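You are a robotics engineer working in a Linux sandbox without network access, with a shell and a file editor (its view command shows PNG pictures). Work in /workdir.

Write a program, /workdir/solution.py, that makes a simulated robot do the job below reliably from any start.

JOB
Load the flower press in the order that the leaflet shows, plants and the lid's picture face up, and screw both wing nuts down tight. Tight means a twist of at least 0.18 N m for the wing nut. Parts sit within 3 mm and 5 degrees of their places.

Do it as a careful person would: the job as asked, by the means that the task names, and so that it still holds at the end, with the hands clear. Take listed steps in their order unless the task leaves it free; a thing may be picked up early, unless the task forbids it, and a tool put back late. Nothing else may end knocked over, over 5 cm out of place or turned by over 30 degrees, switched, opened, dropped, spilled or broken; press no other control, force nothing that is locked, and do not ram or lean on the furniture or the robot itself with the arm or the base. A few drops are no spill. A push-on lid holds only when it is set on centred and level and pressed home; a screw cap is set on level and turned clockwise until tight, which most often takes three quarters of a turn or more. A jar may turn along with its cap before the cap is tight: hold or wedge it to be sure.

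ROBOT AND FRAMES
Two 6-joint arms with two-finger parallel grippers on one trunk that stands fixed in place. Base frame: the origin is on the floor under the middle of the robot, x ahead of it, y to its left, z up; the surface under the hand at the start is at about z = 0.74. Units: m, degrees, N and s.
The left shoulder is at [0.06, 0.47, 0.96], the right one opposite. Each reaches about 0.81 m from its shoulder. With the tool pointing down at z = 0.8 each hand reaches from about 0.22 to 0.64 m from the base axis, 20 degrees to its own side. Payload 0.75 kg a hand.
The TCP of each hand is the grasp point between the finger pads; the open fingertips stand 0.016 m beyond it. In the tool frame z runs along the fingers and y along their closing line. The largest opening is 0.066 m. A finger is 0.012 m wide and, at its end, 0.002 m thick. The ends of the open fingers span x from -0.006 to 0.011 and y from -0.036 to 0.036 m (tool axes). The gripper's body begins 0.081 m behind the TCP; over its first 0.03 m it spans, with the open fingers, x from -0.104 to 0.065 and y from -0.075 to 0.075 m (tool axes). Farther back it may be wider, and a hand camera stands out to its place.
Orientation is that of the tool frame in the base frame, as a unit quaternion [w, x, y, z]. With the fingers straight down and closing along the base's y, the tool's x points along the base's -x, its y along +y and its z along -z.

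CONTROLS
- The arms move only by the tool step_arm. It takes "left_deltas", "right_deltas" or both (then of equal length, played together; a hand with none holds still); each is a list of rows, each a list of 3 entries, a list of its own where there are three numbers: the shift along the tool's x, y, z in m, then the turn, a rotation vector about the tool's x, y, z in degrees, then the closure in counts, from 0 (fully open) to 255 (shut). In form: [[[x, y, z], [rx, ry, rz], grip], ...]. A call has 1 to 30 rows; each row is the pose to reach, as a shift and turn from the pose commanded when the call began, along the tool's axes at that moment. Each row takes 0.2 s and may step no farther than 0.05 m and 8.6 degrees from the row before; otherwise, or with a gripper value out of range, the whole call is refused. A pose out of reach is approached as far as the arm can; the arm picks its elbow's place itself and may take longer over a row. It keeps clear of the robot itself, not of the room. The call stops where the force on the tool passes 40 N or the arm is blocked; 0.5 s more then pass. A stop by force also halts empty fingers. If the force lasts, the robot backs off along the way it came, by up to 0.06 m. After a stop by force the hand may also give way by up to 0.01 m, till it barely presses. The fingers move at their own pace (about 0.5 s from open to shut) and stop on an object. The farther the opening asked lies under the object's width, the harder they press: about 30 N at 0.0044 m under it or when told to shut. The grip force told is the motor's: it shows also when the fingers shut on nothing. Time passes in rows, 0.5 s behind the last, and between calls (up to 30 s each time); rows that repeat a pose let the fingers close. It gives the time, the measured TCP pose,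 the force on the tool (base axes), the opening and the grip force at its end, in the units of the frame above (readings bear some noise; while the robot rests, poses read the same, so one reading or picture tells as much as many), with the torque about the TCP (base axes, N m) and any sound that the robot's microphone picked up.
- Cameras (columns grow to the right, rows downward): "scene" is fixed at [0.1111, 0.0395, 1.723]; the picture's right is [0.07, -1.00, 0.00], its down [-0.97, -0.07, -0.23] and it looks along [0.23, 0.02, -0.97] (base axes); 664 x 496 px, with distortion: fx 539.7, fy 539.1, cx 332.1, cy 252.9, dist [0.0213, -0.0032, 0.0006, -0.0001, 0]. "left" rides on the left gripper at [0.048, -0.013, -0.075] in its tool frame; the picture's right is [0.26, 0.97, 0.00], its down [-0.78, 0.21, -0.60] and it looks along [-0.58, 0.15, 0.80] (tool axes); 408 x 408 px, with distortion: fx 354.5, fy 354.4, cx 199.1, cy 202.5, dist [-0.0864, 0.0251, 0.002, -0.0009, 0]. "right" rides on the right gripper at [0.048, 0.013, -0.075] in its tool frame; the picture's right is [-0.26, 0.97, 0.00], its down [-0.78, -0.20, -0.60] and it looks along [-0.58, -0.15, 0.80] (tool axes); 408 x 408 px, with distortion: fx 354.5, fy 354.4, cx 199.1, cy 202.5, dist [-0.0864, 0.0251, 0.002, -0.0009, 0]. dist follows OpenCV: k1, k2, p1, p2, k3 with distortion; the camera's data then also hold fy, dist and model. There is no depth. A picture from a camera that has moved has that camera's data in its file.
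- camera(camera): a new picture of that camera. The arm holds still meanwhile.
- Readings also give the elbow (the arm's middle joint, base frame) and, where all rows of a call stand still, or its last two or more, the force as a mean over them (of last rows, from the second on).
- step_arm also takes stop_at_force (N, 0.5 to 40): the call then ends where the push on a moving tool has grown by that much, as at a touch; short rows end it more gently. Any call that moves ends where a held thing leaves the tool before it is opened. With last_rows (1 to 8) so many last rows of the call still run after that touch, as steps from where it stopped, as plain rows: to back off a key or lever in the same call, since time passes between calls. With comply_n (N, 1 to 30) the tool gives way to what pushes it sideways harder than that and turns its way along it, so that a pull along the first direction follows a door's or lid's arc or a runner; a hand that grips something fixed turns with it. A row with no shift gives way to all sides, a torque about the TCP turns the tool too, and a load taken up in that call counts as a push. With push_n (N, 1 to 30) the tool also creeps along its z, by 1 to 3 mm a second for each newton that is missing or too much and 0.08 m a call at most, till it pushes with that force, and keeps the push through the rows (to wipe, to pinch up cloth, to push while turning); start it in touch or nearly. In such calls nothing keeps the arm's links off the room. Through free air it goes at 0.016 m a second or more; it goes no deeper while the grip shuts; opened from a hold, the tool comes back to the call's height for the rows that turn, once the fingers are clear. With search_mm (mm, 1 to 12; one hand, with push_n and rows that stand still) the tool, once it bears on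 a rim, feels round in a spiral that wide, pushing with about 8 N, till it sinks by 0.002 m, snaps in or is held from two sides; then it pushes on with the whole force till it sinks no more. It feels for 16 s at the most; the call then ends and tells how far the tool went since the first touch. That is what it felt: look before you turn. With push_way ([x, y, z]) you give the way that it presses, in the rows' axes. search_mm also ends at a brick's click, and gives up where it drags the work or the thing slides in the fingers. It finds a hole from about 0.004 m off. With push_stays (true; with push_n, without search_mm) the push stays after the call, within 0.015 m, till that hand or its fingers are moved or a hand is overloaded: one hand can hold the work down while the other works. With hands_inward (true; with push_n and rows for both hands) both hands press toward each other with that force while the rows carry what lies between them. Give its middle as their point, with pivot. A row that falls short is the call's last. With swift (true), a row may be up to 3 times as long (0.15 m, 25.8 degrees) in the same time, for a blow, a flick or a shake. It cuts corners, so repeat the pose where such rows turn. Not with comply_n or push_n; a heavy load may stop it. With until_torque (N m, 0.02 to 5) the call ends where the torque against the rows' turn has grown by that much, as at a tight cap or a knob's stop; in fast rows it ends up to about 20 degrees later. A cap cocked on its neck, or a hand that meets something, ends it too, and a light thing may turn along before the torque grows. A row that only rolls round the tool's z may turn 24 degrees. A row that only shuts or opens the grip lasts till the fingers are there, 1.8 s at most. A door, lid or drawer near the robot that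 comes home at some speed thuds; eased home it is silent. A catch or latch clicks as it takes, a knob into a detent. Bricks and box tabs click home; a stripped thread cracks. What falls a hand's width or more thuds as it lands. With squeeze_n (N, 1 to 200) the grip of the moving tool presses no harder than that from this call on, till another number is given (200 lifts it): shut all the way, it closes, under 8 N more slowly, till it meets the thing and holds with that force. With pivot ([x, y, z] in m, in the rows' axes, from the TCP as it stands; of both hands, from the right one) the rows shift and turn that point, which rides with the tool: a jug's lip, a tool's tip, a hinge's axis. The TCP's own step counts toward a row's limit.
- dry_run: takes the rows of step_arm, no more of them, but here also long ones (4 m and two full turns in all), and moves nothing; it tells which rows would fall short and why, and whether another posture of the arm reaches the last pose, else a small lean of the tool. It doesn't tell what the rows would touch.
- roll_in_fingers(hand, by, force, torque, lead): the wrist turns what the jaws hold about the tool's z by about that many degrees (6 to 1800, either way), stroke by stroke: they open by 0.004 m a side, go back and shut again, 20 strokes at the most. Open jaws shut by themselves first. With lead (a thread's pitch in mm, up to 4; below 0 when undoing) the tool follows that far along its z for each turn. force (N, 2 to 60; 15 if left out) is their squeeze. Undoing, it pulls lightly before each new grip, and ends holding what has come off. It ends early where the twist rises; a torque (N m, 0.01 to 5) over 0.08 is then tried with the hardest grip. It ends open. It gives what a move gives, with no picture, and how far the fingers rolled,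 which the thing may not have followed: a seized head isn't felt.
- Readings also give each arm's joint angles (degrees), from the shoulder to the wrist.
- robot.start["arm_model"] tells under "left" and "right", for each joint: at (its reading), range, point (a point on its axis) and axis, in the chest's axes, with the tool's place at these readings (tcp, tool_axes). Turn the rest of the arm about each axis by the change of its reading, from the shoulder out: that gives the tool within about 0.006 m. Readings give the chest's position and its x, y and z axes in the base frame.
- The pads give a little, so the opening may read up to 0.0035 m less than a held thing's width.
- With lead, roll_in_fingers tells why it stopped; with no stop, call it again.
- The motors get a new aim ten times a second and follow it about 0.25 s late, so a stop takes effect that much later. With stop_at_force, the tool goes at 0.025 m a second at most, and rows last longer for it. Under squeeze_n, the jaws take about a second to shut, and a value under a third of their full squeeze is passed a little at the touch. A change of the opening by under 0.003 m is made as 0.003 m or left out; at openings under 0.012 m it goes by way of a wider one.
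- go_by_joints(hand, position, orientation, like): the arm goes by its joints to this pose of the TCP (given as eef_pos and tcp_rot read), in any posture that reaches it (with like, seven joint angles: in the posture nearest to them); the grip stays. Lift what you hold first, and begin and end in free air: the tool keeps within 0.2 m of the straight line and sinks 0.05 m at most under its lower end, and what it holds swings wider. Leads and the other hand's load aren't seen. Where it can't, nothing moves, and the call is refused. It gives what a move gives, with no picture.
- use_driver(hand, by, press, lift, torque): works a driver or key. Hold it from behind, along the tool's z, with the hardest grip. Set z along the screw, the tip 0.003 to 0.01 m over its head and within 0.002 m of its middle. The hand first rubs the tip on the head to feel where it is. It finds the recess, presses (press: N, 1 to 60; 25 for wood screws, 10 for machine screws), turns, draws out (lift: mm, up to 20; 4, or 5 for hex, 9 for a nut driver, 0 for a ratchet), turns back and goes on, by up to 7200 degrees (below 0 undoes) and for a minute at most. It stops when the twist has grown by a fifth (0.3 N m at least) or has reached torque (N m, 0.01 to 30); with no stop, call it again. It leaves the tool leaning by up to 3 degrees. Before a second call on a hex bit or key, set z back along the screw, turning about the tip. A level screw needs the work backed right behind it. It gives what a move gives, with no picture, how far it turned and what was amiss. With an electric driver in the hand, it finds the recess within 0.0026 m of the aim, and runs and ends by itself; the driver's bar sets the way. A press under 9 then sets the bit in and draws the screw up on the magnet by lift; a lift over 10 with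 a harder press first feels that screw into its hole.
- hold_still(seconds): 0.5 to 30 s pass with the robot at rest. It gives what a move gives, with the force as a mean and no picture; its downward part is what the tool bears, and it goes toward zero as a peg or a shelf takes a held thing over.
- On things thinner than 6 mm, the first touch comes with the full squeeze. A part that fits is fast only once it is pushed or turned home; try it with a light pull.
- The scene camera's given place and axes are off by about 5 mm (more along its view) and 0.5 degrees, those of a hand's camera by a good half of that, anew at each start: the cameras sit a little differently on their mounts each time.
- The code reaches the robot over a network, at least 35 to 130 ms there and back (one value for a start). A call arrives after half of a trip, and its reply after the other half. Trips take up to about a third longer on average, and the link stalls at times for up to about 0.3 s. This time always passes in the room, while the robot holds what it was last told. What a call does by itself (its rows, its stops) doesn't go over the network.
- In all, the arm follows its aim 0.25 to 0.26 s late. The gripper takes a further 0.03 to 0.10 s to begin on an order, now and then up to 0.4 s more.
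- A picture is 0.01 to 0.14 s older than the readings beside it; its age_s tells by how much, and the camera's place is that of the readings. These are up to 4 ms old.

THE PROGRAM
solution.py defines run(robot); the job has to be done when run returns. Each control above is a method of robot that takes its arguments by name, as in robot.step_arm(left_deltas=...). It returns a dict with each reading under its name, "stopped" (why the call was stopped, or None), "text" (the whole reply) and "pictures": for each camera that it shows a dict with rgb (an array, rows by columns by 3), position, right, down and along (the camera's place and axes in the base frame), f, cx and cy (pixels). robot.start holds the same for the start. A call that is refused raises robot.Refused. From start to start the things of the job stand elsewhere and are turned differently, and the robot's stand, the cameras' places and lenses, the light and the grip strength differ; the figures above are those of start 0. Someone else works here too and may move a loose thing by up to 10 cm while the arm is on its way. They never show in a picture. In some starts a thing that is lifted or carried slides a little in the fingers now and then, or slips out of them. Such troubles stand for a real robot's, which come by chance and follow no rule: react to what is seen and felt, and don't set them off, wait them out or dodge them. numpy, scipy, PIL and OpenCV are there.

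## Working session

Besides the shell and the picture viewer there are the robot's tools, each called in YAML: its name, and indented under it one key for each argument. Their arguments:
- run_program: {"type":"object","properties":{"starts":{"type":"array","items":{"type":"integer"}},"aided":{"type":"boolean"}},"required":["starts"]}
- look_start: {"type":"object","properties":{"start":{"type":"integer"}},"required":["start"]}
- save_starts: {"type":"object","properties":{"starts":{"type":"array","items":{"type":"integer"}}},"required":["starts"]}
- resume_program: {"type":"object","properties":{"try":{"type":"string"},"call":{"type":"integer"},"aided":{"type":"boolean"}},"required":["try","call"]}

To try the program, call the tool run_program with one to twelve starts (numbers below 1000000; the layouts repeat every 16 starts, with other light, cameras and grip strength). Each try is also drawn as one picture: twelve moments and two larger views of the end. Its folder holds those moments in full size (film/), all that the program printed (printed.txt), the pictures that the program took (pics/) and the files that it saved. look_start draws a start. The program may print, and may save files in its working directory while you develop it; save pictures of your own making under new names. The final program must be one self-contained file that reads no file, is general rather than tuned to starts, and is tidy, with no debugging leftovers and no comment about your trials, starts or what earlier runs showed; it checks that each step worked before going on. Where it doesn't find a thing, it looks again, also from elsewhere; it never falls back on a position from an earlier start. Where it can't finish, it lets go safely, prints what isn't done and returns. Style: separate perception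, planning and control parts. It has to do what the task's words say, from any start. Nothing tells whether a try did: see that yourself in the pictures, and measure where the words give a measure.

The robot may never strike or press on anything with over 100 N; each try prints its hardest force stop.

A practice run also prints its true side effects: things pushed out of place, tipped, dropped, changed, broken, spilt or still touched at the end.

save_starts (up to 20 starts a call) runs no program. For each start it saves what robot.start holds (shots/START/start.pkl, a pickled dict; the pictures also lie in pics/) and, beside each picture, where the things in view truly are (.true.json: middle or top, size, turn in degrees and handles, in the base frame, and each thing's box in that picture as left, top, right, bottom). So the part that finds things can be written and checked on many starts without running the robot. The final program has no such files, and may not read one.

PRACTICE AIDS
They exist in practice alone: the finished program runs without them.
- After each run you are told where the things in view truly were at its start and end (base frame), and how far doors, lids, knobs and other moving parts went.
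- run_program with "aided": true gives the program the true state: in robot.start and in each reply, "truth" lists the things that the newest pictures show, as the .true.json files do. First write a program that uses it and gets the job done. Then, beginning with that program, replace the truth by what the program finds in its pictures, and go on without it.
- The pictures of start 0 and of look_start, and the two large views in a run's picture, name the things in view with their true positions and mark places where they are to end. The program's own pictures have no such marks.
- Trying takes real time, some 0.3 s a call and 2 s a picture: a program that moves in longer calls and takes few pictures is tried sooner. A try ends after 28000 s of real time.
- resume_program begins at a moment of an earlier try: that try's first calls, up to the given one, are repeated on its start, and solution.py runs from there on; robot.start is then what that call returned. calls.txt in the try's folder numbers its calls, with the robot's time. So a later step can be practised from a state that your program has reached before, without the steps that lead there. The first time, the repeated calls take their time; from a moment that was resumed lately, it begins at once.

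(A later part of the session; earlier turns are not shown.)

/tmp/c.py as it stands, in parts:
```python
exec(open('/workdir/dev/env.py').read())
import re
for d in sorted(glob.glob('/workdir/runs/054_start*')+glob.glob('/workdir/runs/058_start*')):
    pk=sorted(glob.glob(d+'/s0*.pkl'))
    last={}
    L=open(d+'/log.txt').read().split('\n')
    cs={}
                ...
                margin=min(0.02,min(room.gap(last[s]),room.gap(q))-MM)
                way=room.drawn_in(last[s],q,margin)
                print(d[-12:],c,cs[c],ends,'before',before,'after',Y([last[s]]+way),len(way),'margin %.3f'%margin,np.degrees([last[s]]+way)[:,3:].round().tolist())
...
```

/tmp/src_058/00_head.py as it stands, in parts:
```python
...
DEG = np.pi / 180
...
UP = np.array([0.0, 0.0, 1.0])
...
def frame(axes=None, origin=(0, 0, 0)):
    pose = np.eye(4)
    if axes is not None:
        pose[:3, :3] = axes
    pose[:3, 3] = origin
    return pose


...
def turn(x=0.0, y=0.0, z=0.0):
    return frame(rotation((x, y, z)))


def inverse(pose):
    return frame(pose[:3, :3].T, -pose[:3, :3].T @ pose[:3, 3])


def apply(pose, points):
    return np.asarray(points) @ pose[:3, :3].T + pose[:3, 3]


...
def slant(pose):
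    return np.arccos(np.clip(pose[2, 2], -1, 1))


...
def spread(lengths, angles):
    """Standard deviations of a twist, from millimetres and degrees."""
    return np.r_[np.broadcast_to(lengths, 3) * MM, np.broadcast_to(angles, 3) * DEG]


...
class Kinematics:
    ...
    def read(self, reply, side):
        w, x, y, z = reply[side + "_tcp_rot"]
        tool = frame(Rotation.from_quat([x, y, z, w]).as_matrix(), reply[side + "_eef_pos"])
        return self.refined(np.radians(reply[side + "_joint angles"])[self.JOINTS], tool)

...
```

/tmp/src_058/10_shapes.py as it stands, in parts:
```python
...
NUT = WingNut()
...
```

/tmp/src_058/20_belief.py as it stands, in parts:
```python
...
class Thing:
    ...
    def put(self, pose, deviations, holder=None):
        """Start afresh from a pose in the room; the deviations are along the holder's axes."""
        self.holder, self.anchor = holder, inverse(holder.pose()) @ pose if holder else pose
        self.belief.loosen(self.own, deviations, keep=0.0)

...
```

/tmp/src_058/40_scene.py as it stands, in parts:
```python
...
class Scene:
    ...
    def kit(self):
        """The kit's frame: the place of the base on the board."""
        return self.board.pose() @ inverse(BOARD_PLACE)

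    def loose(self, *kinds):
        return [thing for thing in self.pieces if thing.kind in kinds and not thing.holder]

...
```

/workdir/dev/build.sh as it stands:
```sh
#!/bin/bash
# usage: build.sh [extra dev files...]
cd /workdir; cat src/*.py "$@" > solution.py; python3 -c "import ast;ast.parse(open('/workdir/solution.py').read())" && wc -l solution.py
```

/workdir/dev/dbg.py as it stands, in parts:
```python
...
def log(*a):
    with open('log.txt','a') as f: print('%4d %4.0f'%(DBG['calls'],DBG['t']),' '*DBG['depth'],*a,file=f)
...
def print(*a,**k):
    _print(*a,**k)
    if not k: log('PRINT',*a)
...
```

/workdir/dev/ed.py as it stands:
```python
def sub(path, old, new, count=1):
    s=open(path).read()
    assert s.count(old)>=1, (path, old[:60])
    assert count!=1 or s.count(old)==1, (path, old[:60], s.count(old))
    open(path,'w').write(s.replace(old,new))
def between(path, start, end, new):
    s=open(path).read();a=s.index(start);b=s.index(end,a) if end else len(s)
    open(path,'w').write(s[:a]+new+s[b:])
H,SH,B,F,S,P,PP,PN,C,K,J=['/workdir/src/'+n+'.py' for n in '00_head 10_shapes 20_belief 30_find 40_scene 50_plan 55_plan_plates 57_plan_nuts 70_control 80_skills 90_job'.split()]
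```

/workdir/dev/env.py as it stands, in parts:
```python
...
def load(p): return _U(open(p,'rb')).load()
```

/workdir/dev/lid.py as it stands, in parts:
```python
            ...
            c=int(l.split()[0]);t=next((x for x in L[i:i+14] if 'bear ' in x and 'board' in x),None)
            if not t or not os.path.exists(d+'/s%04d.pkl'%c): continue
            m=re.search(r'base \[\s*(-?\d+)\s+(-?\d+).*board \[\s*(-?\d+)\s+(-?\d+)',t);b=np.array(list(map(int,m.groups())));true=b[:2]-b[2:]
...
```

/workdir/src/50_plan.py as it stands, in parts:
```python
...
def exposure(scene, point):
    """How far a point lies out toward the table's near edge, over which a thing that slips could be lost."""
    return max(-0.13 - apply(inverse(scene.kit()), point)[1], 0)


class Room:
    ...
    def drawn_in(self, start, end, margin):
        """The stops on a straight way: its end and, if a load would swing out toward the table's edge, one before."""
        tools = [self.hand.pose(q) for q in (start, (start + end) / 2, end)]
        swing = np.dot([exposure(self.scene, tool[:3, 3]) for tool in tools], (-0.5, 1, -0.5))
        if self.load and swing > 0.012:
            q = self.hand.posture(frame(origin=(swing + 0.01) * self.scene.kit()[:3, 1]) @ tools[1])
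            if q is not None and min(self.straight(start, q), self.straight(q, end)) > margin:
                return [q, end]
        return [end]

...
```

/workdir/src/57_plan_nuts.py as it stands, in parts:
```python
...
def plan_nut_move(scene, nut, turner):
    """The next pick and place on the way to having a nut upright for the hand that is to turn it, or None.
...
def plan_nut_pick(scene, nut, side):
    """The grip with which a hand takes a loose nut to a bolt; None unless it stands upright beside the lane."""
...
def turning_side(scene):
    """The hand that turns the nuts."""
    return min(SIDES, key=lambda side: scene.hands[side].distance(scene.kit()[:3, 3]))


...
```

```bash
cd /workdir && export OMP_NUM_THREADS=1 && cat >> /tmp/c.py <<'E'
E
sed -i 's/^                way=room.drawn_in(last\[s\],q,margin)/                way=room.drawn_in(last[s],q,margin)\n                T=[h.pose(x) for x in (last[s],(last[s]+q)\/2,q)]; sw=np.dot([exposure(scene,t[:3,3]) for t in T],(-.5,1,-.5))\n                for dz in (0,0.015):\n                  for sh in (sw+0.01,sw+0.03):\n                    mq=h.posture(frame(origin=sh*scene.kit()[:3,1]+dz*UP)@T[1]); print("    swing %.3f shift %.3f dz %.3f"%(sw,sh,dz), None if mq is None else ("%.3f %.3f"%(room.straight(last[s],mq),room.straight(mq,q)),Y([last[s],mq,q])), "direct %.3f"%room.straight(last[s],q))/' /tmp/c.py; python3 /tmp/c.py; sed -n 80,100p src/20_belief.py; sed -n 195,225p src/00_head.py
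```

```text
    swing 0.035 shift 0.045 dz 0.000 ('0.012 0.023', -181) direct 0.006
    swing 0.035 shift 0.065 dz 0.000 ('0.013 0.022', -180) direct 0.006
    swing 0.035 shift 0.045 dz 0.015 ('0.012 0.031', -182) direct 0.006
    swing 0.035 shift 0.065 dz 0.015 ('0.013 0.031', -180) direct 0.006
054_start174 397 nut (-180, -166) before -208 after -181 2 margin 0.009 [[60.0, 22.0, 89.0], [13.0, 33.0, 98.0], [-37.0, 38.0, 118.0]]
    swing 0.021 shift 0.031 dz 0.000 ('0.016 0.017', -216) direct 0.016
    swing 0.021 shift 0.051 dz 0.000 ('0.014 0.015', -216) direct 0.016
    swing 0.021 shift 0.031 dz 0.015 ('0.020 0.025', -216) direct 0.016
    swing 0.021 shift 0.051 dz 0.015 ('0.021 0.024', -216) direct 0.016
054_start178 405 nut (-216, -200) before -230 after -230 1 margin 0.018 [[69.0, 15.0, 76.0], [-23.0, 26.0, 114.0]]
    swing 0.006 shift 0.016 dz 0.000 ('0.019 0.021', -127) direct 0.018
    swing 0.006 shift 0.036 dz 0.000 ('0.016 0.017', -126) direct 0.018
    swing 0.006 shift 0.016 dz 0.015 ('0.024 0.021', -127) direct 0.018
    swing 0.006 shift 0.036 dz 0.015 ('0.025 0.021', -126) direct 0.018
054_start179 367 nut (-126, -126) before -136 after -136 1 margin 0.020 [[3.0, 68.0, -133.0], [41.0, 89.0, -149.0]]
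    swing 0.026 shift 0.036 dz 0.000 ('0.019 0.020', -226) direct 0.022
    swing 0.026 shift 0.056 dz 0.000 ('0.017 0.017', -225) direct 0.022
    swing 0.026 shift 0.036 dz 0.015 ('0.030 0.028', -225) direct 0.022
    swing 0.026 shift 0.056 dz 0.015 ('0.028 0.026', -225) direct 0.022
058_start187 420 nut (-209, -225) before -244 after -244 1 margin 0.020 [[82.0, 23.0, 69.0], [-2.0, 34.0, 108.0]]
    swing 0.045 shift 0.055 dz 0.000 ('0.010 0.026', -189) direct -0.001
    swing 0.045 shift 0.075 dz 0.000 ('0.011 0.026', -183) direct -0.001
    swing 0.045 shift 0.055 dz 0.015 ('0.010 0.026', -188) direct -0.001
    swing 0.045 shift 0.075 dz 0.015 ('0.011 0.026', -183) direct -0.001
058_start190 422 nut (-179, -182) before -225 after -189 2 margin 0.007 [[58.0, 21.0, 92.0], [14.0, 49.0, 105.0], [-27.0, 67.0, 127.0]]
    swing 0.017 shift 0.027 dz 0.000 ('0.013 0.014', -125) direct 0.005
    swing 0.017 shift 0.047 dz 0.000 ('0.004 0.005', -114) direct 0.005
    swing 0.017 shift 0.027 dz 0.015 ('0.018 0.019', -124) direct 0.005
    swing 0.017 shift 0.047 dz 0.015 ('0.015 0.018', -114) direct 0.005
058_start192 408 nut (-87, -113) before -147 after -147 1 margin 0.020 [[59.0, 40.0, 76.0], [-38.0, 50.0, 114.0]]
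    swing 0.039 shift 0.049 dz 0.000 ('0.015 0.017', -212) direct 0.021
    swing 0.039 shift 0.069 dz 0.000 ('0.015 0.017', -210) direct 0.021
    swing 0.039 shift 0.049 dz 0.015 ('0.026 0.027', -213) direct 0.021
    swing 0.039 shift 0.069 dz 0.015 ('0.023 0.027', -210) direct 0.021
058_start194 446 nut (-210, -193) before -241 after -241 1 margin 0.020 [[68.0, 25.0, 79.0], [-31.0, 40.0, 115.0]]
    swing 0.025 shift 0.035 dz 0.000 ('0.015 0.006', -187) direct 0.007
    swing 0.025 shift 0.055 dz 0.000 ('0.016 0.006', -187) direct 0.007
    swing 0.025 shift 0.035 dz 0.015 ('0.020 0.014', -187) direct 0.007
    swing 0.025 shift 0.055 dz 0.015 ('0.023 0.014', -187) direct 0.007
058_start195 472 nut (-92, -187) before -196 after -196 1 margin 0.018 [[59.0, 38.0, 70.0], [-9.0, 74.0, 112.0]]
    def pose(self, q=None):
        tool = self.kinematics.forward(self.true_joints(self.q if q is None else q))
        return nudged(self.true_stand() @ tool, self.belief.mean[self.stray])

    def posture(self, tool, margin=0.0):
        """The readings at which the tool truly has this pose, or None where the arm cannot work."""
        state = self.belief.mean
        goal = inverse(self.true_stand()) @ nudged(tool, -state[self.stray])
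        if self.kinematics.stretch(goal) > 0.998:
            return None
        true = self.kinematics.posture(goal)
        q = true - state[self.offsets] - state[self.give] * self.kinematics.load(true)
        return q if self.kinematics.comfortable(q, margin) else None

    def parts(self, q=None, gap=None):
        q = self.q if q is None else q
        links = [(solid, self.true_stand() @ pose) for solid, pose in link_parts(self.kinematics, self.true_joints(q))]
        return gripper_parts(self.pose(q), self.gap if gap is None else gap) + links


class Thing:
        by_pitch = np.sign(bend) * np.arccos(np.clip(roll @ rest @ spin, -1, 1)) - bend
        by_roll = angle_about(roll, rotation(pitch * by_pitch) @ spin, rest @ spin)
        rest = rotation(-pitch * by_pitch) @ rotation(-roll * by_roll) @ rest
        q[3:] = wrapped(q[3:] + [by_roll, by_pitch, angle_about(spin, pitch, rest @ pitch)])
        return q

    def wind(self, q):
        """How far the wrist is wound back for a clockwise turn of a tool that points down."""
        return -np.sign(self.axes[5] @ self.tool[:3, 2]) * q[5]

    def strain(self, q):
        """How awkward a posture is: a nearly straight arm is unsteady, and a wrist near its limits is short of room."""
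        return (35 * DEG / (q[2] - self.big_zero[2])) ** 2 + (20 * DEG / q[4]) ** 2 + (q[5] / (150 * DEG)) ** 4

    def comfortable(self, q, margin=0.0):
        """Whether a posture keeps clear of the joints' limits, of full stretch and of a straight wrist."""
        room = margin * DEG * np.array([2, 1, 5, 5, 5, 8])
        inside = np.all(q > self.limits[0] + room) and np.all(q < self.limits[1] - room)
        bent = q[2] - self.big_zero[2] > 16 * DEG + room[2] and q[4] > 12 * DEG + room[4]
        return bool(inside and bent and abs(q[3]) < 125 * DEG - room[3])
```

```bash
cd /workdir && export OMP_NUM_THREADS=1 && cat > /tmp/e.py <<'E'
exec(open('/workdir/dev/ed.py').read())
sub(P,'''frame(origin=(swing + 0.01) * self.scene.kit()[:3, 1]) @ tools[1])''','''frame(origin=(swing + 0.01) * self.scene.kit()[:3, 1] + 0.015 * UP) @ tools[1])''')
E
python3 /tmp/e.py && awk 'length>120' src/*.py; python3 /tmp/c.py | grep -v "^    swing"
cat > /tmp/d.py <<'E'
exec(open('/workdir/dev/env.py').read())
import re,multiprocessing as mp
new=lying_goals
def old(room,turner):
    return [(c-8*exposure(room.scene,apply(p,NUT.middle)),p) for c,p in new(room,turner)]
def one(a):
    global lying_goals
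    d,c=a
    p=d+'/s%04d.pkl'%c
    if not os.path.exists(p): return None
    out=[]
    for f in (old,new):
        scene=load(p)[0]
        lying_goals=f
        side=turning_side(scene)
        nut=next((n for n in scene.loose('nut') if not plan_nut_pick(scene,n,side)),None)
        if nut is None: return None
        t=time.process_time(); g=plan_nut_move(scene,nut,side)
        if g is None: out.append('None'); continue
        k=apply(inverse(scene.kit()),apply(g.goal,NUT.middle))*1000
        on=''
        if slant(g.goal)>45*DEG:
            nut.put(g.goal@turn(x=4*DEG),spread(1,1)); g2=plan_nut_move(scene,nut,side); on='then c%.1f t%d y%d'%(g2.cost,slant(g2.goal)/DEG,apply(inverse(scene.kit()),g2.goal[:3,3])[1]*1000) if g2 else 'then None'
        out.append('%s (%d,%d) t%d c%.1f %s %.0fs'%(g.side,k[0],k[1],slant(g.goal)/DEG,g.cost,on,time.process_time()-t))
    return d[-12:],c,out
jobs=[]
for d in sorted(glob.glob('/workdir/runs/054_start*')+glob.glob('/workdir/runs/058_start*')):
    for l in open(d+'/log.txt'):
        m=re.match(r' *(\d+) +\d+ +TAKE nut.*->\[.*\] t(\d+)',l)
        if m and int(m.group(2))>45: jobs.append((d,int(m.group(1))))
print(len(jobs))
with mp.Pool(min(os.cpu_count(),8)) as P:
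    for r in P.imap(one,jobs):
        if r: print(*r,flush=True)
E
timeout 550 python3 /tmp/d.py
```

```text
054_start174 397 nut (-180, -166) before -208 after -182 2 margin 0.009 [[60.0, 22.0, 89.0], [12.0, 36.0, 99.0], [-37.0, 38.0, 118.0]]
054_start178 405 nut (-216, -200) before -230 after -216 2 margin 0.018 [[69.0, 15.0, 76.0], [22.0, 26.0, 94.0], [-23.0, 26.0, 114.0]]
054_start179 367 nut (-126, -126) before -136 after -136 1 margin 0.020 [[3.0, 68.0, -133.0], [41.0, 89.0, -149.0]]
058_start187 420 nut (-209, -225) before -244 after -225 2 margin 0.020 [[82.0, 23.0, 69.0], [36.0, 34.0, 89.0], [-2.0, 34.0, 108.0]]
058_start190 422 nut (-179, -182) before -225 after -188 2 margin 0.007 [[58.0, 21.0, 92.0], [13.0, 51.0, 106.0], [-27.0, 67.0, 127.0]]
058_start192 408 nut (-87, -113) before -147 after -147 1 margin 0.020 [[59.0, 40.0, 76.0], [-38.0, 50.0, 114.0]]
058_start194 446 nut (-210, -193) before -241 after -213 2 margin 0.020 [[68.0, 25.0, 79.0], [17.0, 39.0, 93.0], [-31.0, 40.0, 115.0]]
058_start195 472 nut (-92, -187) before -196 after -196 1 margin 0.018 [[59.0, 38.0, 70.0], [-9.0, 74.0, 112.0]]
49
054_start172 396 ['right (0,-174) t89 c2.0 then c4.3 t6 y-86 21s', 'right (0,-130) t89 c2.1 then c4.2 t6 y-86 13s']
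054_start172 429 ['left (0,-174) t89 c4.7 then c5.2 t13 y-86 14s', 'left (0,-130) t89 c4.8 then c4.3 t6 y-86 14s']
054_start174 262 ['left (199,-174) t89 c1.3 then c4.5 t6 y-88 45s', 'left (139,-130) t89 c1.4 then c4.9 t13 y-129 58s']
054_start174 323 ['left (139,-130) t89 c2.3 then c4.9 t13 y-129 30s', 'left (139,-130) t89 c2.3 then c4.9 t13 y-129 23s']
054_start174 353 ['left (199,-174) t89 c1.2 then c4.5 t6 y-88 33s', 'left (139,-130) t89 c1.4 then c4.9 t13 y-129 48s']
054_start175 319 ['right (139,-209) t89 c7.7 then c4.6 t6 y-132 16s', 'right (139,-130) t89 c7.9 then c4.7 t6 y-132 12s']
054_start175 379 ['left (0,-86) t89 c0.9 then c4.4 t6 y-86 13s', 'left (0,-86) t89 c0.9 then c4.4 t6 y-86 14s']
054_start175 442 ['right (139,-209) t89 c8.1 then c4.6 t6 y-132 13s', 'right (139,-130) t89 c8.3 then c4.7 t6 y-132 12s']
054_start175 501 ['right (199,-209) t89 c8.2 then c4.1 t6 y-132 11s', 'right (199,-174) t89 c8.7 then c4.2 t6 y-132 10s']
054_start176 394 ['right (0,-86) t89 c2.7 then c4.3 t6 y-88 12s', 'right (0,-86) t89 c2.7 then c4.3 t6 y-88 12s']
054_start176 431 ['left (0,-86) t89 c1.3 then c4.7 t6 y-88 12s', 'left (0,-86) t89 c1.3 then c4.7 t6 y-88 12s']
054_start178 357 ['right (0,-209) t89 c1.5 then c4.4 t6 y-132 18s', 'right (0,-130) t89 c1.8 then c4.2 t6 y-132 16s']
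054_start179 317 ['left (0,-86) t89 c1.3 then c4.6 t6 y-129 11s', 'left (0,-86) t89 c1.3 then c4.6 t6 y-129 11s']
054_start179 379 ['right (0,-86) t89 c1.5 then c4.2 t6 y-86 13s', 'right (0,-86) t89 c1.5 then c4.2 t6 y-86 13s']
054_start180 486 ['left (0,-209) t89 c1.4 then c4.2 t6 y-130 13s', 'left (0,-209) t89 c2.1 then c4.2 t6 y-130 12s']
054_start180 522 ['left (-84,-130) t89 c1.2 then c4.7 t6 y-130 22s', 'left (-84,-130) t89 c1.2 then c4.7 t6 y-130 22s']
054_start180 583 ['right (0,-209) t89 c2.0 then c4.3 t6 y-132 18s', 'right (0,-130) t89 c2.4 then c4.2 t6 y-132 12s']
054_start180 616 ['left (-84,-130) t89 c4.9 then c4.8 t6 y-132 17s', 'left (-84,-130) t89 c4.9 then c4.8 t6 y-132 16s']
054_start180 644 ['left (0,-209) t89 c3.0 then c4.5 t6 y-131 12s', 'left (0,-209) t89 c3.7 then c4.5 t6 y-131 12s']
054_start181 315 ['left (84,-130) t89 c0.9 then c5.1 t13 y-132 33s', 'left (84,-130) t89 c0.9 then c5.1 t13 y-132 23s']
054_start181 348 ['left (84,-130) t89 c1.0 then c5.1 t13 y-89 48s', 'left (84,-130) t89 c1.0 then c5.1 t13 y-89 44s']
054_start181 407 ['right (139,-130) t89 c1.9 then c5.0 t13 y-128 33s', 'right (139,-130) t89 c1.9 then c5.0 t13 y-128 26s']
054_start182 291 ['left (84,-130) t89 c0.9 then c4.7 t6 y-132 14s', 'left (84,-130) t89 c0.9 then c4.7 t6 y-132 14s']
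054_start182 319 ['left (84,-130) t89 c1.1 then c4.7 t6 y-132 13s', 'left (84,-130) t89 c1.1 then c4.7 t6 y-132 13s']
054_start182 382 ['right (199,-209) t89 c1.6 then c4.4 t6 y-132 26s', 'right (199,-130) t89 c1.9 then c4.2 t6 y-130 21s']
054_start183 382 ['right (84,-130) t89 c1.6 then c4.3 t6 y-86 21s', 'right (84,-130) t89 c1.6 then c4.3 t6 y-86 15s']
058_start184 436 ['left (0,-130) t89 c1.2 then c4.2 t6 y-132 18s', 'left (0,-130) t89 c1.2 then c4.2 t6 y-132 13s']
```

```bash
cd /workdir && pkill -f /tmp/d.py; dev/build.sh && python3 -m py_compile solution.py && wc solution.py && md5sum solution.py && cp solution.py /tmp/solution_059.py && cp -r src /tmp/src_059 && grep -n -i -E "truth|pickle|open\(|imwrite|debug|TODO|start [0-9]|trial" solution.py; python3 -m pyflakes solution.py 2>&1 | head
```

```text
2829 solution.py
  2829  17418 144218 solution.py
09fb15fc322c6dbed3ac415528580f5e  solution.py
python3.13: No module named pyflakes
```

run_program:
  starts: [196,197,198,199,200,201,202,203,204,205,206,207]

```text
start 196: the program crashed; ended at 41 s after 29 calls; force stops 0; side effects: none; picture: runs/059_start196/film.png
truly, at the start (base frame, m): flower press base middle [0.555, 0.055, 0.769], turned -90.0 degrees; corrugated card middle [0.38, 0.17, 0.757], turned -89.0 degrees; pansy blotter middle [0.38, -0.06, 0.756], turned -91.0 degrees; corrugated card middle [0.468, 0.17, 0.757], turned -91.0 degrees; fern blotter middle [0.468, -0.06, 0.756], turned -89.0 degrees; corrugated card middle [0.64, 0.17, 0.757], turned -88.0 degrees; flower press lid middle [0.429, -0.068, 0.763], turned 93.0 degrees; wing nut middle [0.563, 0.256, 0.753], turned 86.0 degrees; wing nut middle [0.537, -0.142, 0.753], turned 125.0 degrees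; flower press board middle [0.505, 0.055, 0.747], turned -90.0 degrees
truly, at the end (base frame, m): flower press base middle [0.555, 0.055, 0.769], turned -90.0 degrees; corrugated card middle [0.38, 0.17, 0.757], turned -89.0 degrees; pansy blotter middle [0.38, -0.06, 0.756], turned -91.0 degrees; corrugated card middle [0.468, 0.17, 0.757], turned -91.0 degrees; fern blotter middle [0.468, -0.06, 0.756], turned -89.0 degrees; corrugated card middle [0.64, 0.17, 0.757], turned -88.0 degrees; flower press lid middle [0.429, -0.068, 0.763], turned 93.0 degrees; wing nut middle [0.563, 0.256, 0.753], turned 86.0 degrees; wing nut middle [0.537, -0.142, 0.753], turned 125.0 degrees
Trying again, as 'NoneType' object has no attribute 'pose'
Trying again, as 'NoneType' object has no attribute 'pose'
Trying again, as 'NoneType' object has no attribute 'pose'
While clearing the hands: the left arm cannot reach
Trying again, as 'NoneType' object has no attribute 'pose'
While clearing the hands: the left arm cannot reach
While clearing the hands: the right arm cannot reach
Trying again, as 'NoneType' object has no attribute 'pose'
While clearing the hands: the left arm cannot reach
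While clearing the hands: the right arm cannot reach
Trying again, as 'NoneType' object has no attribute 'pose'
While clearing the hands: the left arm cannot reach
While clearing the hands: the right arm cannot reach
Traceback (most recent call last):
  File "solution.py", line 2827, in run
    do_what_can_be_done(*[functools.partial(job.park, side) for side in SIDES])
    ~~~~~~~~~~~~~~~~~~~^^^^^^^^^^^^^^^^^^^^^^^^^^^^^^^^^^^^^^^^^^^^^^^^^^^^^^^^
  File "solution.py", line 2264, in do_what_can_be_done
    step()
    ~~~~^^
  File "solution.py", line 2283, in park
    self.arms[side].travel(goal)
    ~~~~~~~~~~~~~~~~~~~~~~^^^^^^
  File "solution.py", line 2090, in travel
    way = Room(self.rig.scene, self.side).route(goal)
  File "solution.py", line 1557, in route
    return self.drawn_in(start, goal, margin)
           ~~~~~~~~~~~~~^^^^^^^^^^^^^^^^^^^^^
  File "solution.py", line 1543, in drawn_in
    swing = np.dot([exposure(self.scene, tool[:3, 3]) for tool in tools], (-0.5, 1, -0.5))
                    ~~~~~~~~^^^^^^^^^^^^^^^^^^^^^^^^^
  File "solution.py", line 1470, in exposure
    return max(-0.13 - apply(inverse(scene.kit()), point)[1], 0)
                                     ~~~~~~~~~^^
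  File "solution.py", line 1137, in kit
    return self.board.pose() @ inverse(BOARD_PLACE)
           ^^^^^^^^^^^^^^^
AttributeError: 'NoneType' object has no attribute 'pose'

start 197: the program crashed; ended at 37 s after 28 calls; force stops 0; side effects: none; picture: runs/059_start197/film.png
truly, at the start (base frame, m): flower press base middle [0.455, 0.155, 0.769], turned -90.0 degrees; corrugated card middle [0.28, 0.27, 0.757], turned -89.0 degrees; pansy blotter middle [0.28, 0.04, 0.756], turned -91.0 degrees; corrugated card middle [0.368, 0.27, 0.757], turned -92.0 degrees; fern blotter middle [0.368, 0.039, 0.766], turned -89.0 degrees; corrugated card middle [0.54, 0.27, 0.757], turned -89.0 degrees; flower press lid middle [0.369, -0.03, 0.761], turned 93.0 degrees; wing nut middle [0.459, -0.091, 0.747], turned 128.0 degrees; flower press board middle [0.405, 0.155, 0.747], turned -90.0 degrees; flower press leaflet middle [0.69, 0.155, 0.873], turned -90.0 degrees
truly, at the end (base frame, m): flower press base middle [0.455, 0.155, 0.769], turned -90.0 degrees; corrugated card middle [0.28, 0.27, 0.757], turned -89.0 degrees; pansy blotter middle [0.28, 0.04, 0.756], turned -91.0 degrees; corrugated card middle [0.368, 0.27, 0.757], turned -92.0 degrees; fern blotter middle [0.368, 0.039, 0.766], turned -89.0 degrees; corrugated card middle [0.54, 0.27, 0.757], turned -89.0 degrees; flower press lid middle [0.369, -0.03, 0.761], turned 93.0 degrees; wing nut middle [0.459, -0.091, 0.747], turned 128.0 degrees; flower press board middle [0.405, 0.155, 0.747], turned -90.0 degrees
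Trying again, as 'NoneType' object has no attribute 'pose'
Trying again, as 'NoneType' object has no attribute 'pose'
Trying again, as 'NoneType' object has no attribute 'pose'
While clearing the hands: the left arm cannot reach
While clearing the hands: the right arm cannot reach
Trying again, as 'NoneType' object has no attribute 'pose'
While clearing the hands: the left arm cannot reach
While clearing the hands: the right arm cannot reach
Trying again, as 'NoneType' object has no attribute 'pose'
While clearing the hands: the left arm cannot reach
While clearing the hands: the right arm cannot reach
Trying again, as 'NoneType' object has no attribute 'pose'
While clearing the hands: the left arm cannot reach
While clearing the hands: the right arm cannot reach
Traceback (most recent call last):
  File "solution.py", line 2827, in run
    do_what_can_be_done(*[functools.partial(job.park, side) for side in SIDES])
    ~~~~~~~~~~~~~~~~~~~^^^^^^^^^^^^^^^^^^^^^^^^^^^^^^^^^^^^^^^^^^^^^^^^^^^^^^^^
  File "solution.py", line 2264, in do_what_can_be_done
    step()
    ~~~~^^
  File "solution.py", line 2283, in park
    self.arms[side].travel(goal)
    ~~~~~~~~~~~~~~~~~~~~~~^^^^^^
  File "solution.py", line 2090, in travel
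    way = Room(self.rig.scene, self.side).route(goal)
  File "solution.py", line 1557, in route
    return self.drawn_in(start, goal, margin)
           ~~~~~~~~~~~~~^^^^^^^^^^^^^^^^^^^^^
  File "solution.py", line 1543, in drawn_in
    swing = np.dot([exposure(self.scene, tool[:3, 3]) for tool in tools], (-0.5, 1, -0.5))
                    ~~~~~~~~^^^^^^^^^^^^^^^^^^^^^^^^^
  File "solution.py", line 1470, in exposure
    return max(-0.13 - apply(inverse(scene.kit()), point)[1], 0)
                                     ~~~~~~~~~^^
  File "solution.py", line 1137, in kit
    return self.board.pose() @ inverse(BOARD_PLACE)
           ^^^^^^^^^^^^^^^
AttributeError: 'NoneType' object has no attribute 'pose'

start 198: the program crashed; ended at 39 s after 28 calls; force stops 0; side effects: none; picture: runs/059_start198/film.png
truly, at the start (base frame, m): flower press base middle [0.505, 0.205, 0.769], turned -90.0 degrees; corrugated card middle [0.33, 0.32, 0.757], turned -89.0 degrees; pansy blotter middle [0.33, 0.09, 0.756], turned -91.0 degrees; corrugated card middle [0.418, 0.32, 0.757], turned -91.0 degrees; fern blotter middle [0.418, 0.09, 0.756], turned -89.0 degrees; corrugated card middle [0.59, 0.32, 0.757], turned -89.0 degrees; flower press lid middle [0.59, 0.09, 0.761], turned -91.0 degrees; wing nut middle [0.514, 0.338, 0.753], turned -130.0 degrees; wing nut middle [0.446, -0.043, 0.747], turned 105.0 degrees; flower press board middle [0.455, 0.205, 0.747], turned -90.0 degrees; flower press leaflet middle [0.74, 0.205, 0.873], turned -90.0 degrees
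truly, at the end (base frame, m): flower press base middle [0.505, 0.205, 0.769], turned -90.0 degrees; corrugated card middle [0.33, 0.32, 0.757], turned -89.0 degrees; pansy blotter middle [0.33, 0.09, 0.756], turned -91.0 degrees; corrugated card middle [0.418, 0.32, 0.757], turned -91.0 degrees; fern blotter middle [0.418, 0.09, 0.756], turned -89.0 degrees; corrugated card middle [0.59, 0.32, 0.757], turned -89.0 degrees; flower press lid middle [0.59, 0.09, 0.761], turned -91.0 degrees; wing nut middle [0.514, 0.338, 0.753], turned -130.0 degrees; wing nut middle [0.446, -0.043, 0.747], turned 105.0 degrees; flower press board middle [0.455, 0.205, 0.747], turned -90.0 degrees; flower press leaflet middle [0.74, 0.205, 0.873], turned -90.0 degrees
Trying again, as 'NoneType' object has no attribute 'pose'
Trying again, as 'NoneType' object has no attribute 'pose'
While clearing the hands: the right arm cannot reach
Trying again, as 'NoneType' object has no attribute 'pose'
While clearing the hands: the right arm cannot reach
Trying again, as 'NoneType' object has no attribute 'pose'
While clearing the hands: the left arm cannot reach
While clearing the hands: the right arm cannot reach
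Trying again, as 'NoneType' object has no attribute 'pose'
While clearing the hands: the left arm cannot reach
While clearing the hands: the right arm cannot reach
Trying again, as 'NoneType' object has no attribute 'pose'
While clearing the hands: the left arm cannot reach
While clearing the hands: the right arm cannot reach
Traceback (most recent call last):
  File "solution.py", line 2827, in run
    do_what_can_be_done(*[functools.partial(job.park, side) for side in SIDES])
    ~~~~~~~~~~~~~~~~~~~^^^^^^^^^^^^^^^^^^^^^^^^^^^^^^^^^^^^^^^^^^^^^^^^^^^^^^^^
  File "solution.py", line 2264, in do_what_can_be_done
    step()
    ~~~~^^
  File "solution.py", line 2283, in park
    self.arms[side].travel(goal)
    ~~~~~~~~~~~~~~~~~~~~~~^^^^^^
  File "solution.py", line 2090, in travel
    way = Room(self.rig.scene, self.side).route(goal)
  File "solution.py", line 1557, in route
    return self.drawn_in(start, goal, margin)
           ~~~~~~~~~~~~~^^^^^^^^^^^^^^^^^^^^^
  File "solution.py", line 1543, in drawn_in
    swing = np.dot([exposure(self.scene, tool[:3, 3]) for tool in tools], (-0.5, 1, -0.5))
                    ~~~~~~~~^^^^^^^^^^^^^^^^^^^^^^^^^
  File "solution.py", line 1470, in exposure
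    return max(-0.13 - apply(inverse(scene.kit()), point)[1], 0)
                                     ~~~~~~~~~^^
  File "solution.py", line 1137, in kit
    return self.board.pose() @ inverse(BOARD_PLACE)
           ^^^^^^^^^^^^^^^
AttributeError: 'NoneType' object has no attribute 'pose'

start 199: the program crashed; ended at 43 s after 30 calls; force stops 0; side effects: none; picture: runs/059_start199/film.png
truly, at the start (base frame, m): flower press base middle [0.505, 0.105, 0.769], turned -90.0 degrees; corrugated card middle [0.33, 0.22, 0.757], turned -89.0 degrees; pansy blotter middle [0.33, -0.01, 0.756], turned -91.0 degrees; corrugated card middle [0.418, 0.22, 0.757], turned -91.0 degrees; fern blotter middle [0.418, -0.01, 0.756], turned -89.0 degrees; corrugated card middle [0.59, 0.22, 0.757], turned -88.0 degrees; flower press lid middle [0.368, -0.004, 0.763], turned 123.0 degrees; wing nut middle [0.5, 0.261, 0.753], turned 49.0 degrees; wing nut middle [0.512, -0.145, 0.747], turned -98.0 degrees; flower press board middle [0.455, 0.105, 0.747], turned -90.0 degrees
truly, at the end (base frame, m): flower press base middle [0.505, 0.105, 0.769], turned -90.0 degrees; corrugated card middle [0.33, 0.22, 0.757], turned -89.0 degrees; pansy blotter middle [0.33, -0.01, 0.756], turned -91.0 degrees; corrugated card middle [0.418, 0.22, 0.757], turned -91.0 degrees; fern blotter middle [0.418, -0.01, 0.756], turned -89.0 degrees; corrugated card middle [0.59, 0.22, 0.757], turned -88.0 degrees; flower press lid middle [0.368, -0.004, 0.763], turned 123.0 degrees; wing nut middle [0.5, 0.261, 0.753], turned 49.0 degrees; wing nut middle [0.512, -0.145, 0.747], turned -98.0 degrees; flower press board middle [0.455, 0.105, 0.747], turned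 -90.0 degrees
Trying again, as 'NoneType' object has no attribute 'pose'
Trying again, as 'NoneType' object has no attribute 'pose'
Trying again, as 'NoneType' object has no attribute 'pose'
Trying again, as 'NoneType' object has no attribute 'pose'
While clearing the hands: the left arm cannot reach
While clearing the hands: the right arm cannot reach
Trying again, as 'NoneType' object has no attribute 'pose'
While clearing the hands: the left arm cannot reach
While clearing the hands: the right arm cannot reach
Trying again, as 'NoneType' object has no attribute 'pose'
While clearing the hands: the left arm cannot reach
While clearing the hands: the right arm cannot reach
Traceback (most recent call last):
  File "solution.py", line 2827, in run
    do_what_can_be_done(*[functools.partial(job.park, side) for side in SIDES])
    ~~~~~~~~~~~~~~~~~~~^^^^^^^^^^^^^^^^^^^^^^^^^^^^^^^^^^^^^^^^^^^^^^^^^^^^^^^^
  File "solution.py", line 2264, in do_what_can_be_done
    step()
    ~~~~^^
  File "solution.py", line 2283, in park
    self.arms[side].travel(goal)
    ~~~~~~~~~~~~~~~~~~~~~~^^^^^^
  File "solution.py", line 2090, in travel
    way = Room(self.rig.scene, self.side).route(goal)
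  File "solution.py", line 1557, in route
    return self.drawn_in(start, goal, margin)
           ~~~~~~~~~~~~~^^^^^^^^^^^^^^^^^^^^^
  File "solution.py", line 1543, in drawn_in
    swing = np.dot([exposure(self.scene, tool[:3, 3]) for tool in tools], (-0.5, 1, -0.5))
                    ~~~~~~~~^^^^^^^^^^^^^^^^^^^^^^^^^
  File "solution.py", line 1470, in exposure
    return max(-0.13 - apply(inverse(scene.kit()), point)[1], 0)
                                     ~~~~~~~~~^^
  File "solution.py", line 1137, in kit
    return self.board.pose() @ inverse(BOARD_PLACE)
           ^^^^^^^^^^^^^^^
AttributeError: 'NoneType' object has no attribute 'pose'

start 200: the program crashed; ended at 43 s after 30 calls; force stops 0; side effects: none; picture: runs/059_start200/film.png
truly, at the start (base frame, m): flower press base middle [0.501, 0.112, 0.769], turned -90.0 degrees; corrugated card middle [0.327, 0.229, 0.757], turned -89.0 degrees; pansy blotter middle [0.325, -0.002, 0.765], turned -91.0 degrees; corrugated card middle [0.415, 0.228, 0.757], turned -92.0 degrees; fern blotter middle [0.414, -0.003, 0.765], turned -89.0 degrees; corrugated card middle [0.587, 0.227, 0.757], turned -89.0 degrees; flower press lid middle [0.372, -0.108, 0.756], turned 29.0 degrees; wing nut middle [0.473, 0.252, 0.753], turned 78.0 degrees; wing nut middle [0.509, -0.127, 0.747], turned -146.0 degrees; flower press board middle [0.451, 0.113, 0.747], turned -90.0 degrees
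truly, at the end (base frame, m): flower press base middle [0.501, 0.112, 0.769], turned -90.0 degrees; corrugated card middle [0.327, 0.229, 0.757], turned -89.0 degrees; pansy blotter middle [0.325, -0.002, 0.765], turned -91.0 degrees; corrugated card middle [0.415, 0.228, 0.757], turned -92.0 degrees; fern blotter middle [0.414, -0.003, 0.765], turned -89.0 degrees; corrugated card middle [0.587, 0.227, 0.757], turned -89.0 degrees; flower press lid middle [0.372, -0.108, 0.756], turned 29.0 degrees; wing nut middle [0.473, 0.252, 0.753], turned 78.0 degrees; wing nut middle [0.509, -0.127, 0.747], turned -146.0 degrees; flower press board middle [0.451, 0.113, 0.747], turned -90.0 degrees
Trying again, as 'NoneType' object has no attribute 'pose'
Trying again, as 'NoneType' object has no attribute 'pose'
Trying again, as 'NoneType' object has no attribute 'pose'
While clearing the hands: the left arm cannot reach
Trying again, as 'NoneType' object has no attribute 'pose'
While clearing the hands: the left arm cannot reach
Trying again, as 'NoneType' object has no attribute 'pose'
While clearing the hands: the left arm cannot reach
While clearing the hands: the right arm cannot reach
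Trying again, as 'NoneType' object has no attribute 'pose'
While clearing the hands: the left arm cannot reach
While clearing the hands: the right arm cannot reach
Traceback (most recent call last):
  File "solution.py", line 2827, in run
    do_what_can_be_done(*[functools.partial(job.park, side) for side in SIDES])
    ~~~~~~~~~~~~~~~~~~~^^^^^^^^^^^^^^^^^^^^^^^^^^^^^^^^^^^^^^^^^^^^^^^^^^^^^^^^
  File "solution.py", line 2264, in do_what_can_be_done
    step()
    ~~~~^^
  File "solution.py", line 2283, in park
    self.arms[side].travel(goal)
    ~~~~~~~~~~~~~~~~~~~~~~^^^^^^
  File "solution.py", line 2090, in travel
    way = Room(self.rig.scene, self.side).route(goal)
  File "solution.py", line 1557, in route
    return self.drawn_in(start, goal, margin)
           ~~~~~~~~~~~~~^^^^^^^^^^^^^^^^^^^^^
  File "solution.py", line 1543, in drawn_in
    swing = np.dot([exposure(self.scene, tool[:3, 3]) for tool in tools], (-0.5, 1, -0.5))
                    ~~~~~~~~^^^^^^^^^^^^^^^^^^^^^^^^^
  File "solution.py", line 1470, in exposure
    return max(-0.13 - apply(inverse(scene.kit()), point)[1], 0)
                                     ~~~~~~~~~^^
  File "solution.py", line 1137, in kit
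    return self.board.pose() @ inverse(BOARD_PLACE)
           ^^^^^^^^^^^^^^^
AttributeError: 'NoneType' object has no attribute 'pose'

start 201: the program crashed; ended at 42 s after 29 calls; force stops 0; side effects: none; picture: runs/059_start201/film.png
truly, at the start (base frame, m): flower press base middle [0.505, 0.055, 0.769], turned -90.0 degrees; corrugated card middle [0.33, 0.17, 0.757], turned -89.0 degrees; pansy blotter middle [0.33, -0.06, 0.756], turned -91.0 degrees; corrugated card middle [0.418, 0.17, 0.757], turned -91.0 degrees; fern blotter middle [0.418, -0.06, 0.756], turned -89.0 degrees; corrugated card middle [0.59, 0.17, 0.757], turned -89.0 degrees; flower press lid middle [0.59, -0.06, 0.761], turned -91.0 degrees; wing nut middle [0.506, 0.301, 0.748], turned -156.0 degrees; wing nut middle [0.477, -0.198, 0.747], turned -70.0 degrees; flower press board middle [0.455, 0.055, 0.747], turned -90.0 degrees; flower press leaflet middle [0.74, 0.055, 0.873], turned -90.0 degrees
truly, at the end (base frame, m): flower press base middle [0.505, 0.055, 0.769], turned -90.0 degrees; corrugated card middle [0.33, 0.17, 0.757], turned -89.0 degrees; pansy blotter middle [0.33, -0.06, 0.756], turned -91.0 degrees; corrugated card middle [0.418, 0.17, 0.757], turned -91.0 degrees; fern blotter middle [0.418, -0.06, 0.756], turned -89.0 degrees; corrugated card middle [0.59, 0.17, 0.757], turned -89.0 degrees; flower press lid middle [0.59, -0.06, 0.761], turned -91.0 degrees; wing nut middle [0.506, 0.301, 0.748], turned -156.0 degrees; wing nut middle [0.477, -0.198, 0.747], turned -70.0 degrees; flower press board middle [0.455, 0.055, 0.747], turned -90.0 degrees
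Trying again, as 'NoneType' object has no attribute 'pose'
Trying again, as 'NoneType' object has no attribute 'pose'
Trying again, as 'NoneType' object has no attribute 'pose'
While clearing the hands: the left arm cannot reach
Trying again, as 'NoneType' object has no attribute 'pose'
While clearing the hands: the left arm cannot reach
While clearing the hands: the right arm cannot reach
Trying again, as 'NoneType' object has no attribute 'pose'
While clearing the hands: the left arm cannot reach
While clearing the hands: the right arm cannot reach
Trying again, as 'NoneType' object has no attribute 'pose'
While clearing the hands: the left arm cannot reach
While clearing the hands: the right arm cannot reach
Traceback (most recent call last):
  File "solution.py", line 2827, in run
    do_what_can_be_done(*[functools.partial(job.park, side) for side in SIDES])
    ~~~~~~~~~~~~~~~~~~~^^^^^^^^^^^^^^^^^^^^^^^^^^^^^^^^^^^^^^^^^^^^^^^^^^^^^^^^
  File "solution.py", line 2264, in do_what_can_be_done
    step()
    ~~~~^^
  File "solution.py", line 2283, in park
    self.arms[side].travel(goal)
    ~~~~~~~~~~~~~~~~~~~~~~^^^^^^
  File "solution.py", line 2090, in travel
    way = Room(self.rig.scene, self.side).route(goal)
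  File "solution.py", line 1557, in route
    return self.drawn_in(start, goal, margin)
           ~~~~~~~~~~~~~^^^^^^^^^^^^^^^^^^^^^
  File "solution.py", line 1543, in drawn_in
    swing = np.dot([exposure(self.scene, tool[:3, 3]) for tool in tools], (-0.5, 1, -0.5))
                    ~~~~~~~~^^^^^^^^^^^^^^^^^^^^^^^^^
  File "solution.py", line 1470, in exposure
    return max(-0.13 - apply(inverse(scene.kit()), point)[1], 0)
                                     ~~~~~~~~~^^
  File "solution.py", line 1137, in kit
    return self.board.pose() @ inverse(BOARD_PLACE)
           ^^^^^^^^^^^^^^^
AttributeError: 'NoneType' object has no attribute 'pose'

start 202: the program crashed; ended at 44 s after 30 calls; force stops 0; side effects: none; picture: runs/059_start202/film.png
truly, at the start (base frame, m): flower press base middle [0.455, 0.105, 0.769], turned -90.0 degrees; corrugated card middle [0.28, 0.22, 0.757], turned -89.0 degrees; pansy blotter middle [0.28, -0.01, 0.756], turned -91.0 degrees; corrugated card middle [0.368, 0.22, 0.757], turned -91.0 degrees; fern blotter middle [0.368, -0.01, 0.756], turned -89.0 degrees; corrugated card middle [0.54, 0.22, 0.757], turned -89.0 degrees; flower press lid middle [0.54, -0.01, 0.761], turned -91.0 degrees; wing nut middle [0.468, 0.3, 0.753], turned -134.0 degrees; wing nut middle [0.369, -0.138, 0.747], turned 134.0 degrees; flower press board middle [0.405, 0.105, 0.747], turned -90.0 degrees; flower press leaflet middle [0.69, 0.105, 0.873], turned -90.0 degrees
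truly, at the end (base frame, m): flower press base middle [0.455, 0.105, 0.769], turned -90.0 degrees; corrugated card middle [0.28, 0.22, 0.757], turned -89.0 degrees; pansy blotter middle [0.28, -0.01, 0.756], turned -91.0 degrees; corrugated card middle [0.368, 0.22, 0.757], turned -91.0 degrees; fern blotter middle [0.368, -0.01, 0.756], turned -89.0 degrees; corrugated card middle [0.54, 0.22, 0.757], turned -89.0 degrees; flower press lid middle [0.54, -0.01, 0.761], turned -91.0 degrees; wing nut middle [0.468, 0.3, 0.753], turned -134.0 degrees; wing nut middle [0.369, -0.138, 0.747], turned 134.0 degrees; flower press board middle [0.405, 0.105, 0.747], turned -90.0 degrees
Trying again, as 'NoneType' object has no attribute 'pose'
Trying again, as 'NoneType' object has no attribute 'pose'
Trying again, as 'NoneType' object has no attribute 'pose'
While clearing the hands: the right arm cannot reach
Trying again, as 'NoneType' object has no attribute 'pose'
While clearing the hands: the right arm cannot reach
Trying again, as 'NoneType' object has no attribute 'pose'
While clearing the hands: the left arm cannot reach
While clearing the hands: the right arm cannot reach
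Trying again, as 'NoneType' object has no attribute 'pose'
While clearing the hands: the left arm cannot reach
While clearing the hands: the right arm cannot reach
Traceback (most recent call last):
  File "solution.py", line 2827, in run
    do_what_can_be_done(*[functools.partial(job.park, side) for side in SIDES])
    ~~~~~~~~~~~~~~~~~~~^^^^^^^^^^^^^^^^^^^^^^^^^^^^^^^^^^^^^^^^^^^^^^^^^^^^^^^^
  File "solution.py", line 2264, in do_what_can_be_done
    step()
    ~~~~^^
  File "solution.py", line 2283, in park
    self.arms[side].travel(goal)
    ~~~~~~~~~~~~~~~~~~~~~~^^^^^^
  File "solution.py", line 2090, in travel
    way = Room(self.rig.scene, self.side).route(goal)
  File "solution.py", line 1557, in route
    return self.drawn_in(start, goal, margin)
           ~~~~~~~~~~~~~^^^^^^^^^^^^^^^^^^^^^
  File "solution.py", line 1543, in drawn_in
    swing = np.dot([exposure(self.scene, tool[:3, 3]) for tool in tools], (-0.5, 1, -0.5))
                    ~~~~~~~~^^^^^^^^^^^^^^^^^^^^^^^^^
  File "solution.py", line 1470, in exposure
    return max(-0.13 - apply(inverse(scene.kit()), point)[1], 0)
                                     ~~~~~~~~~^^
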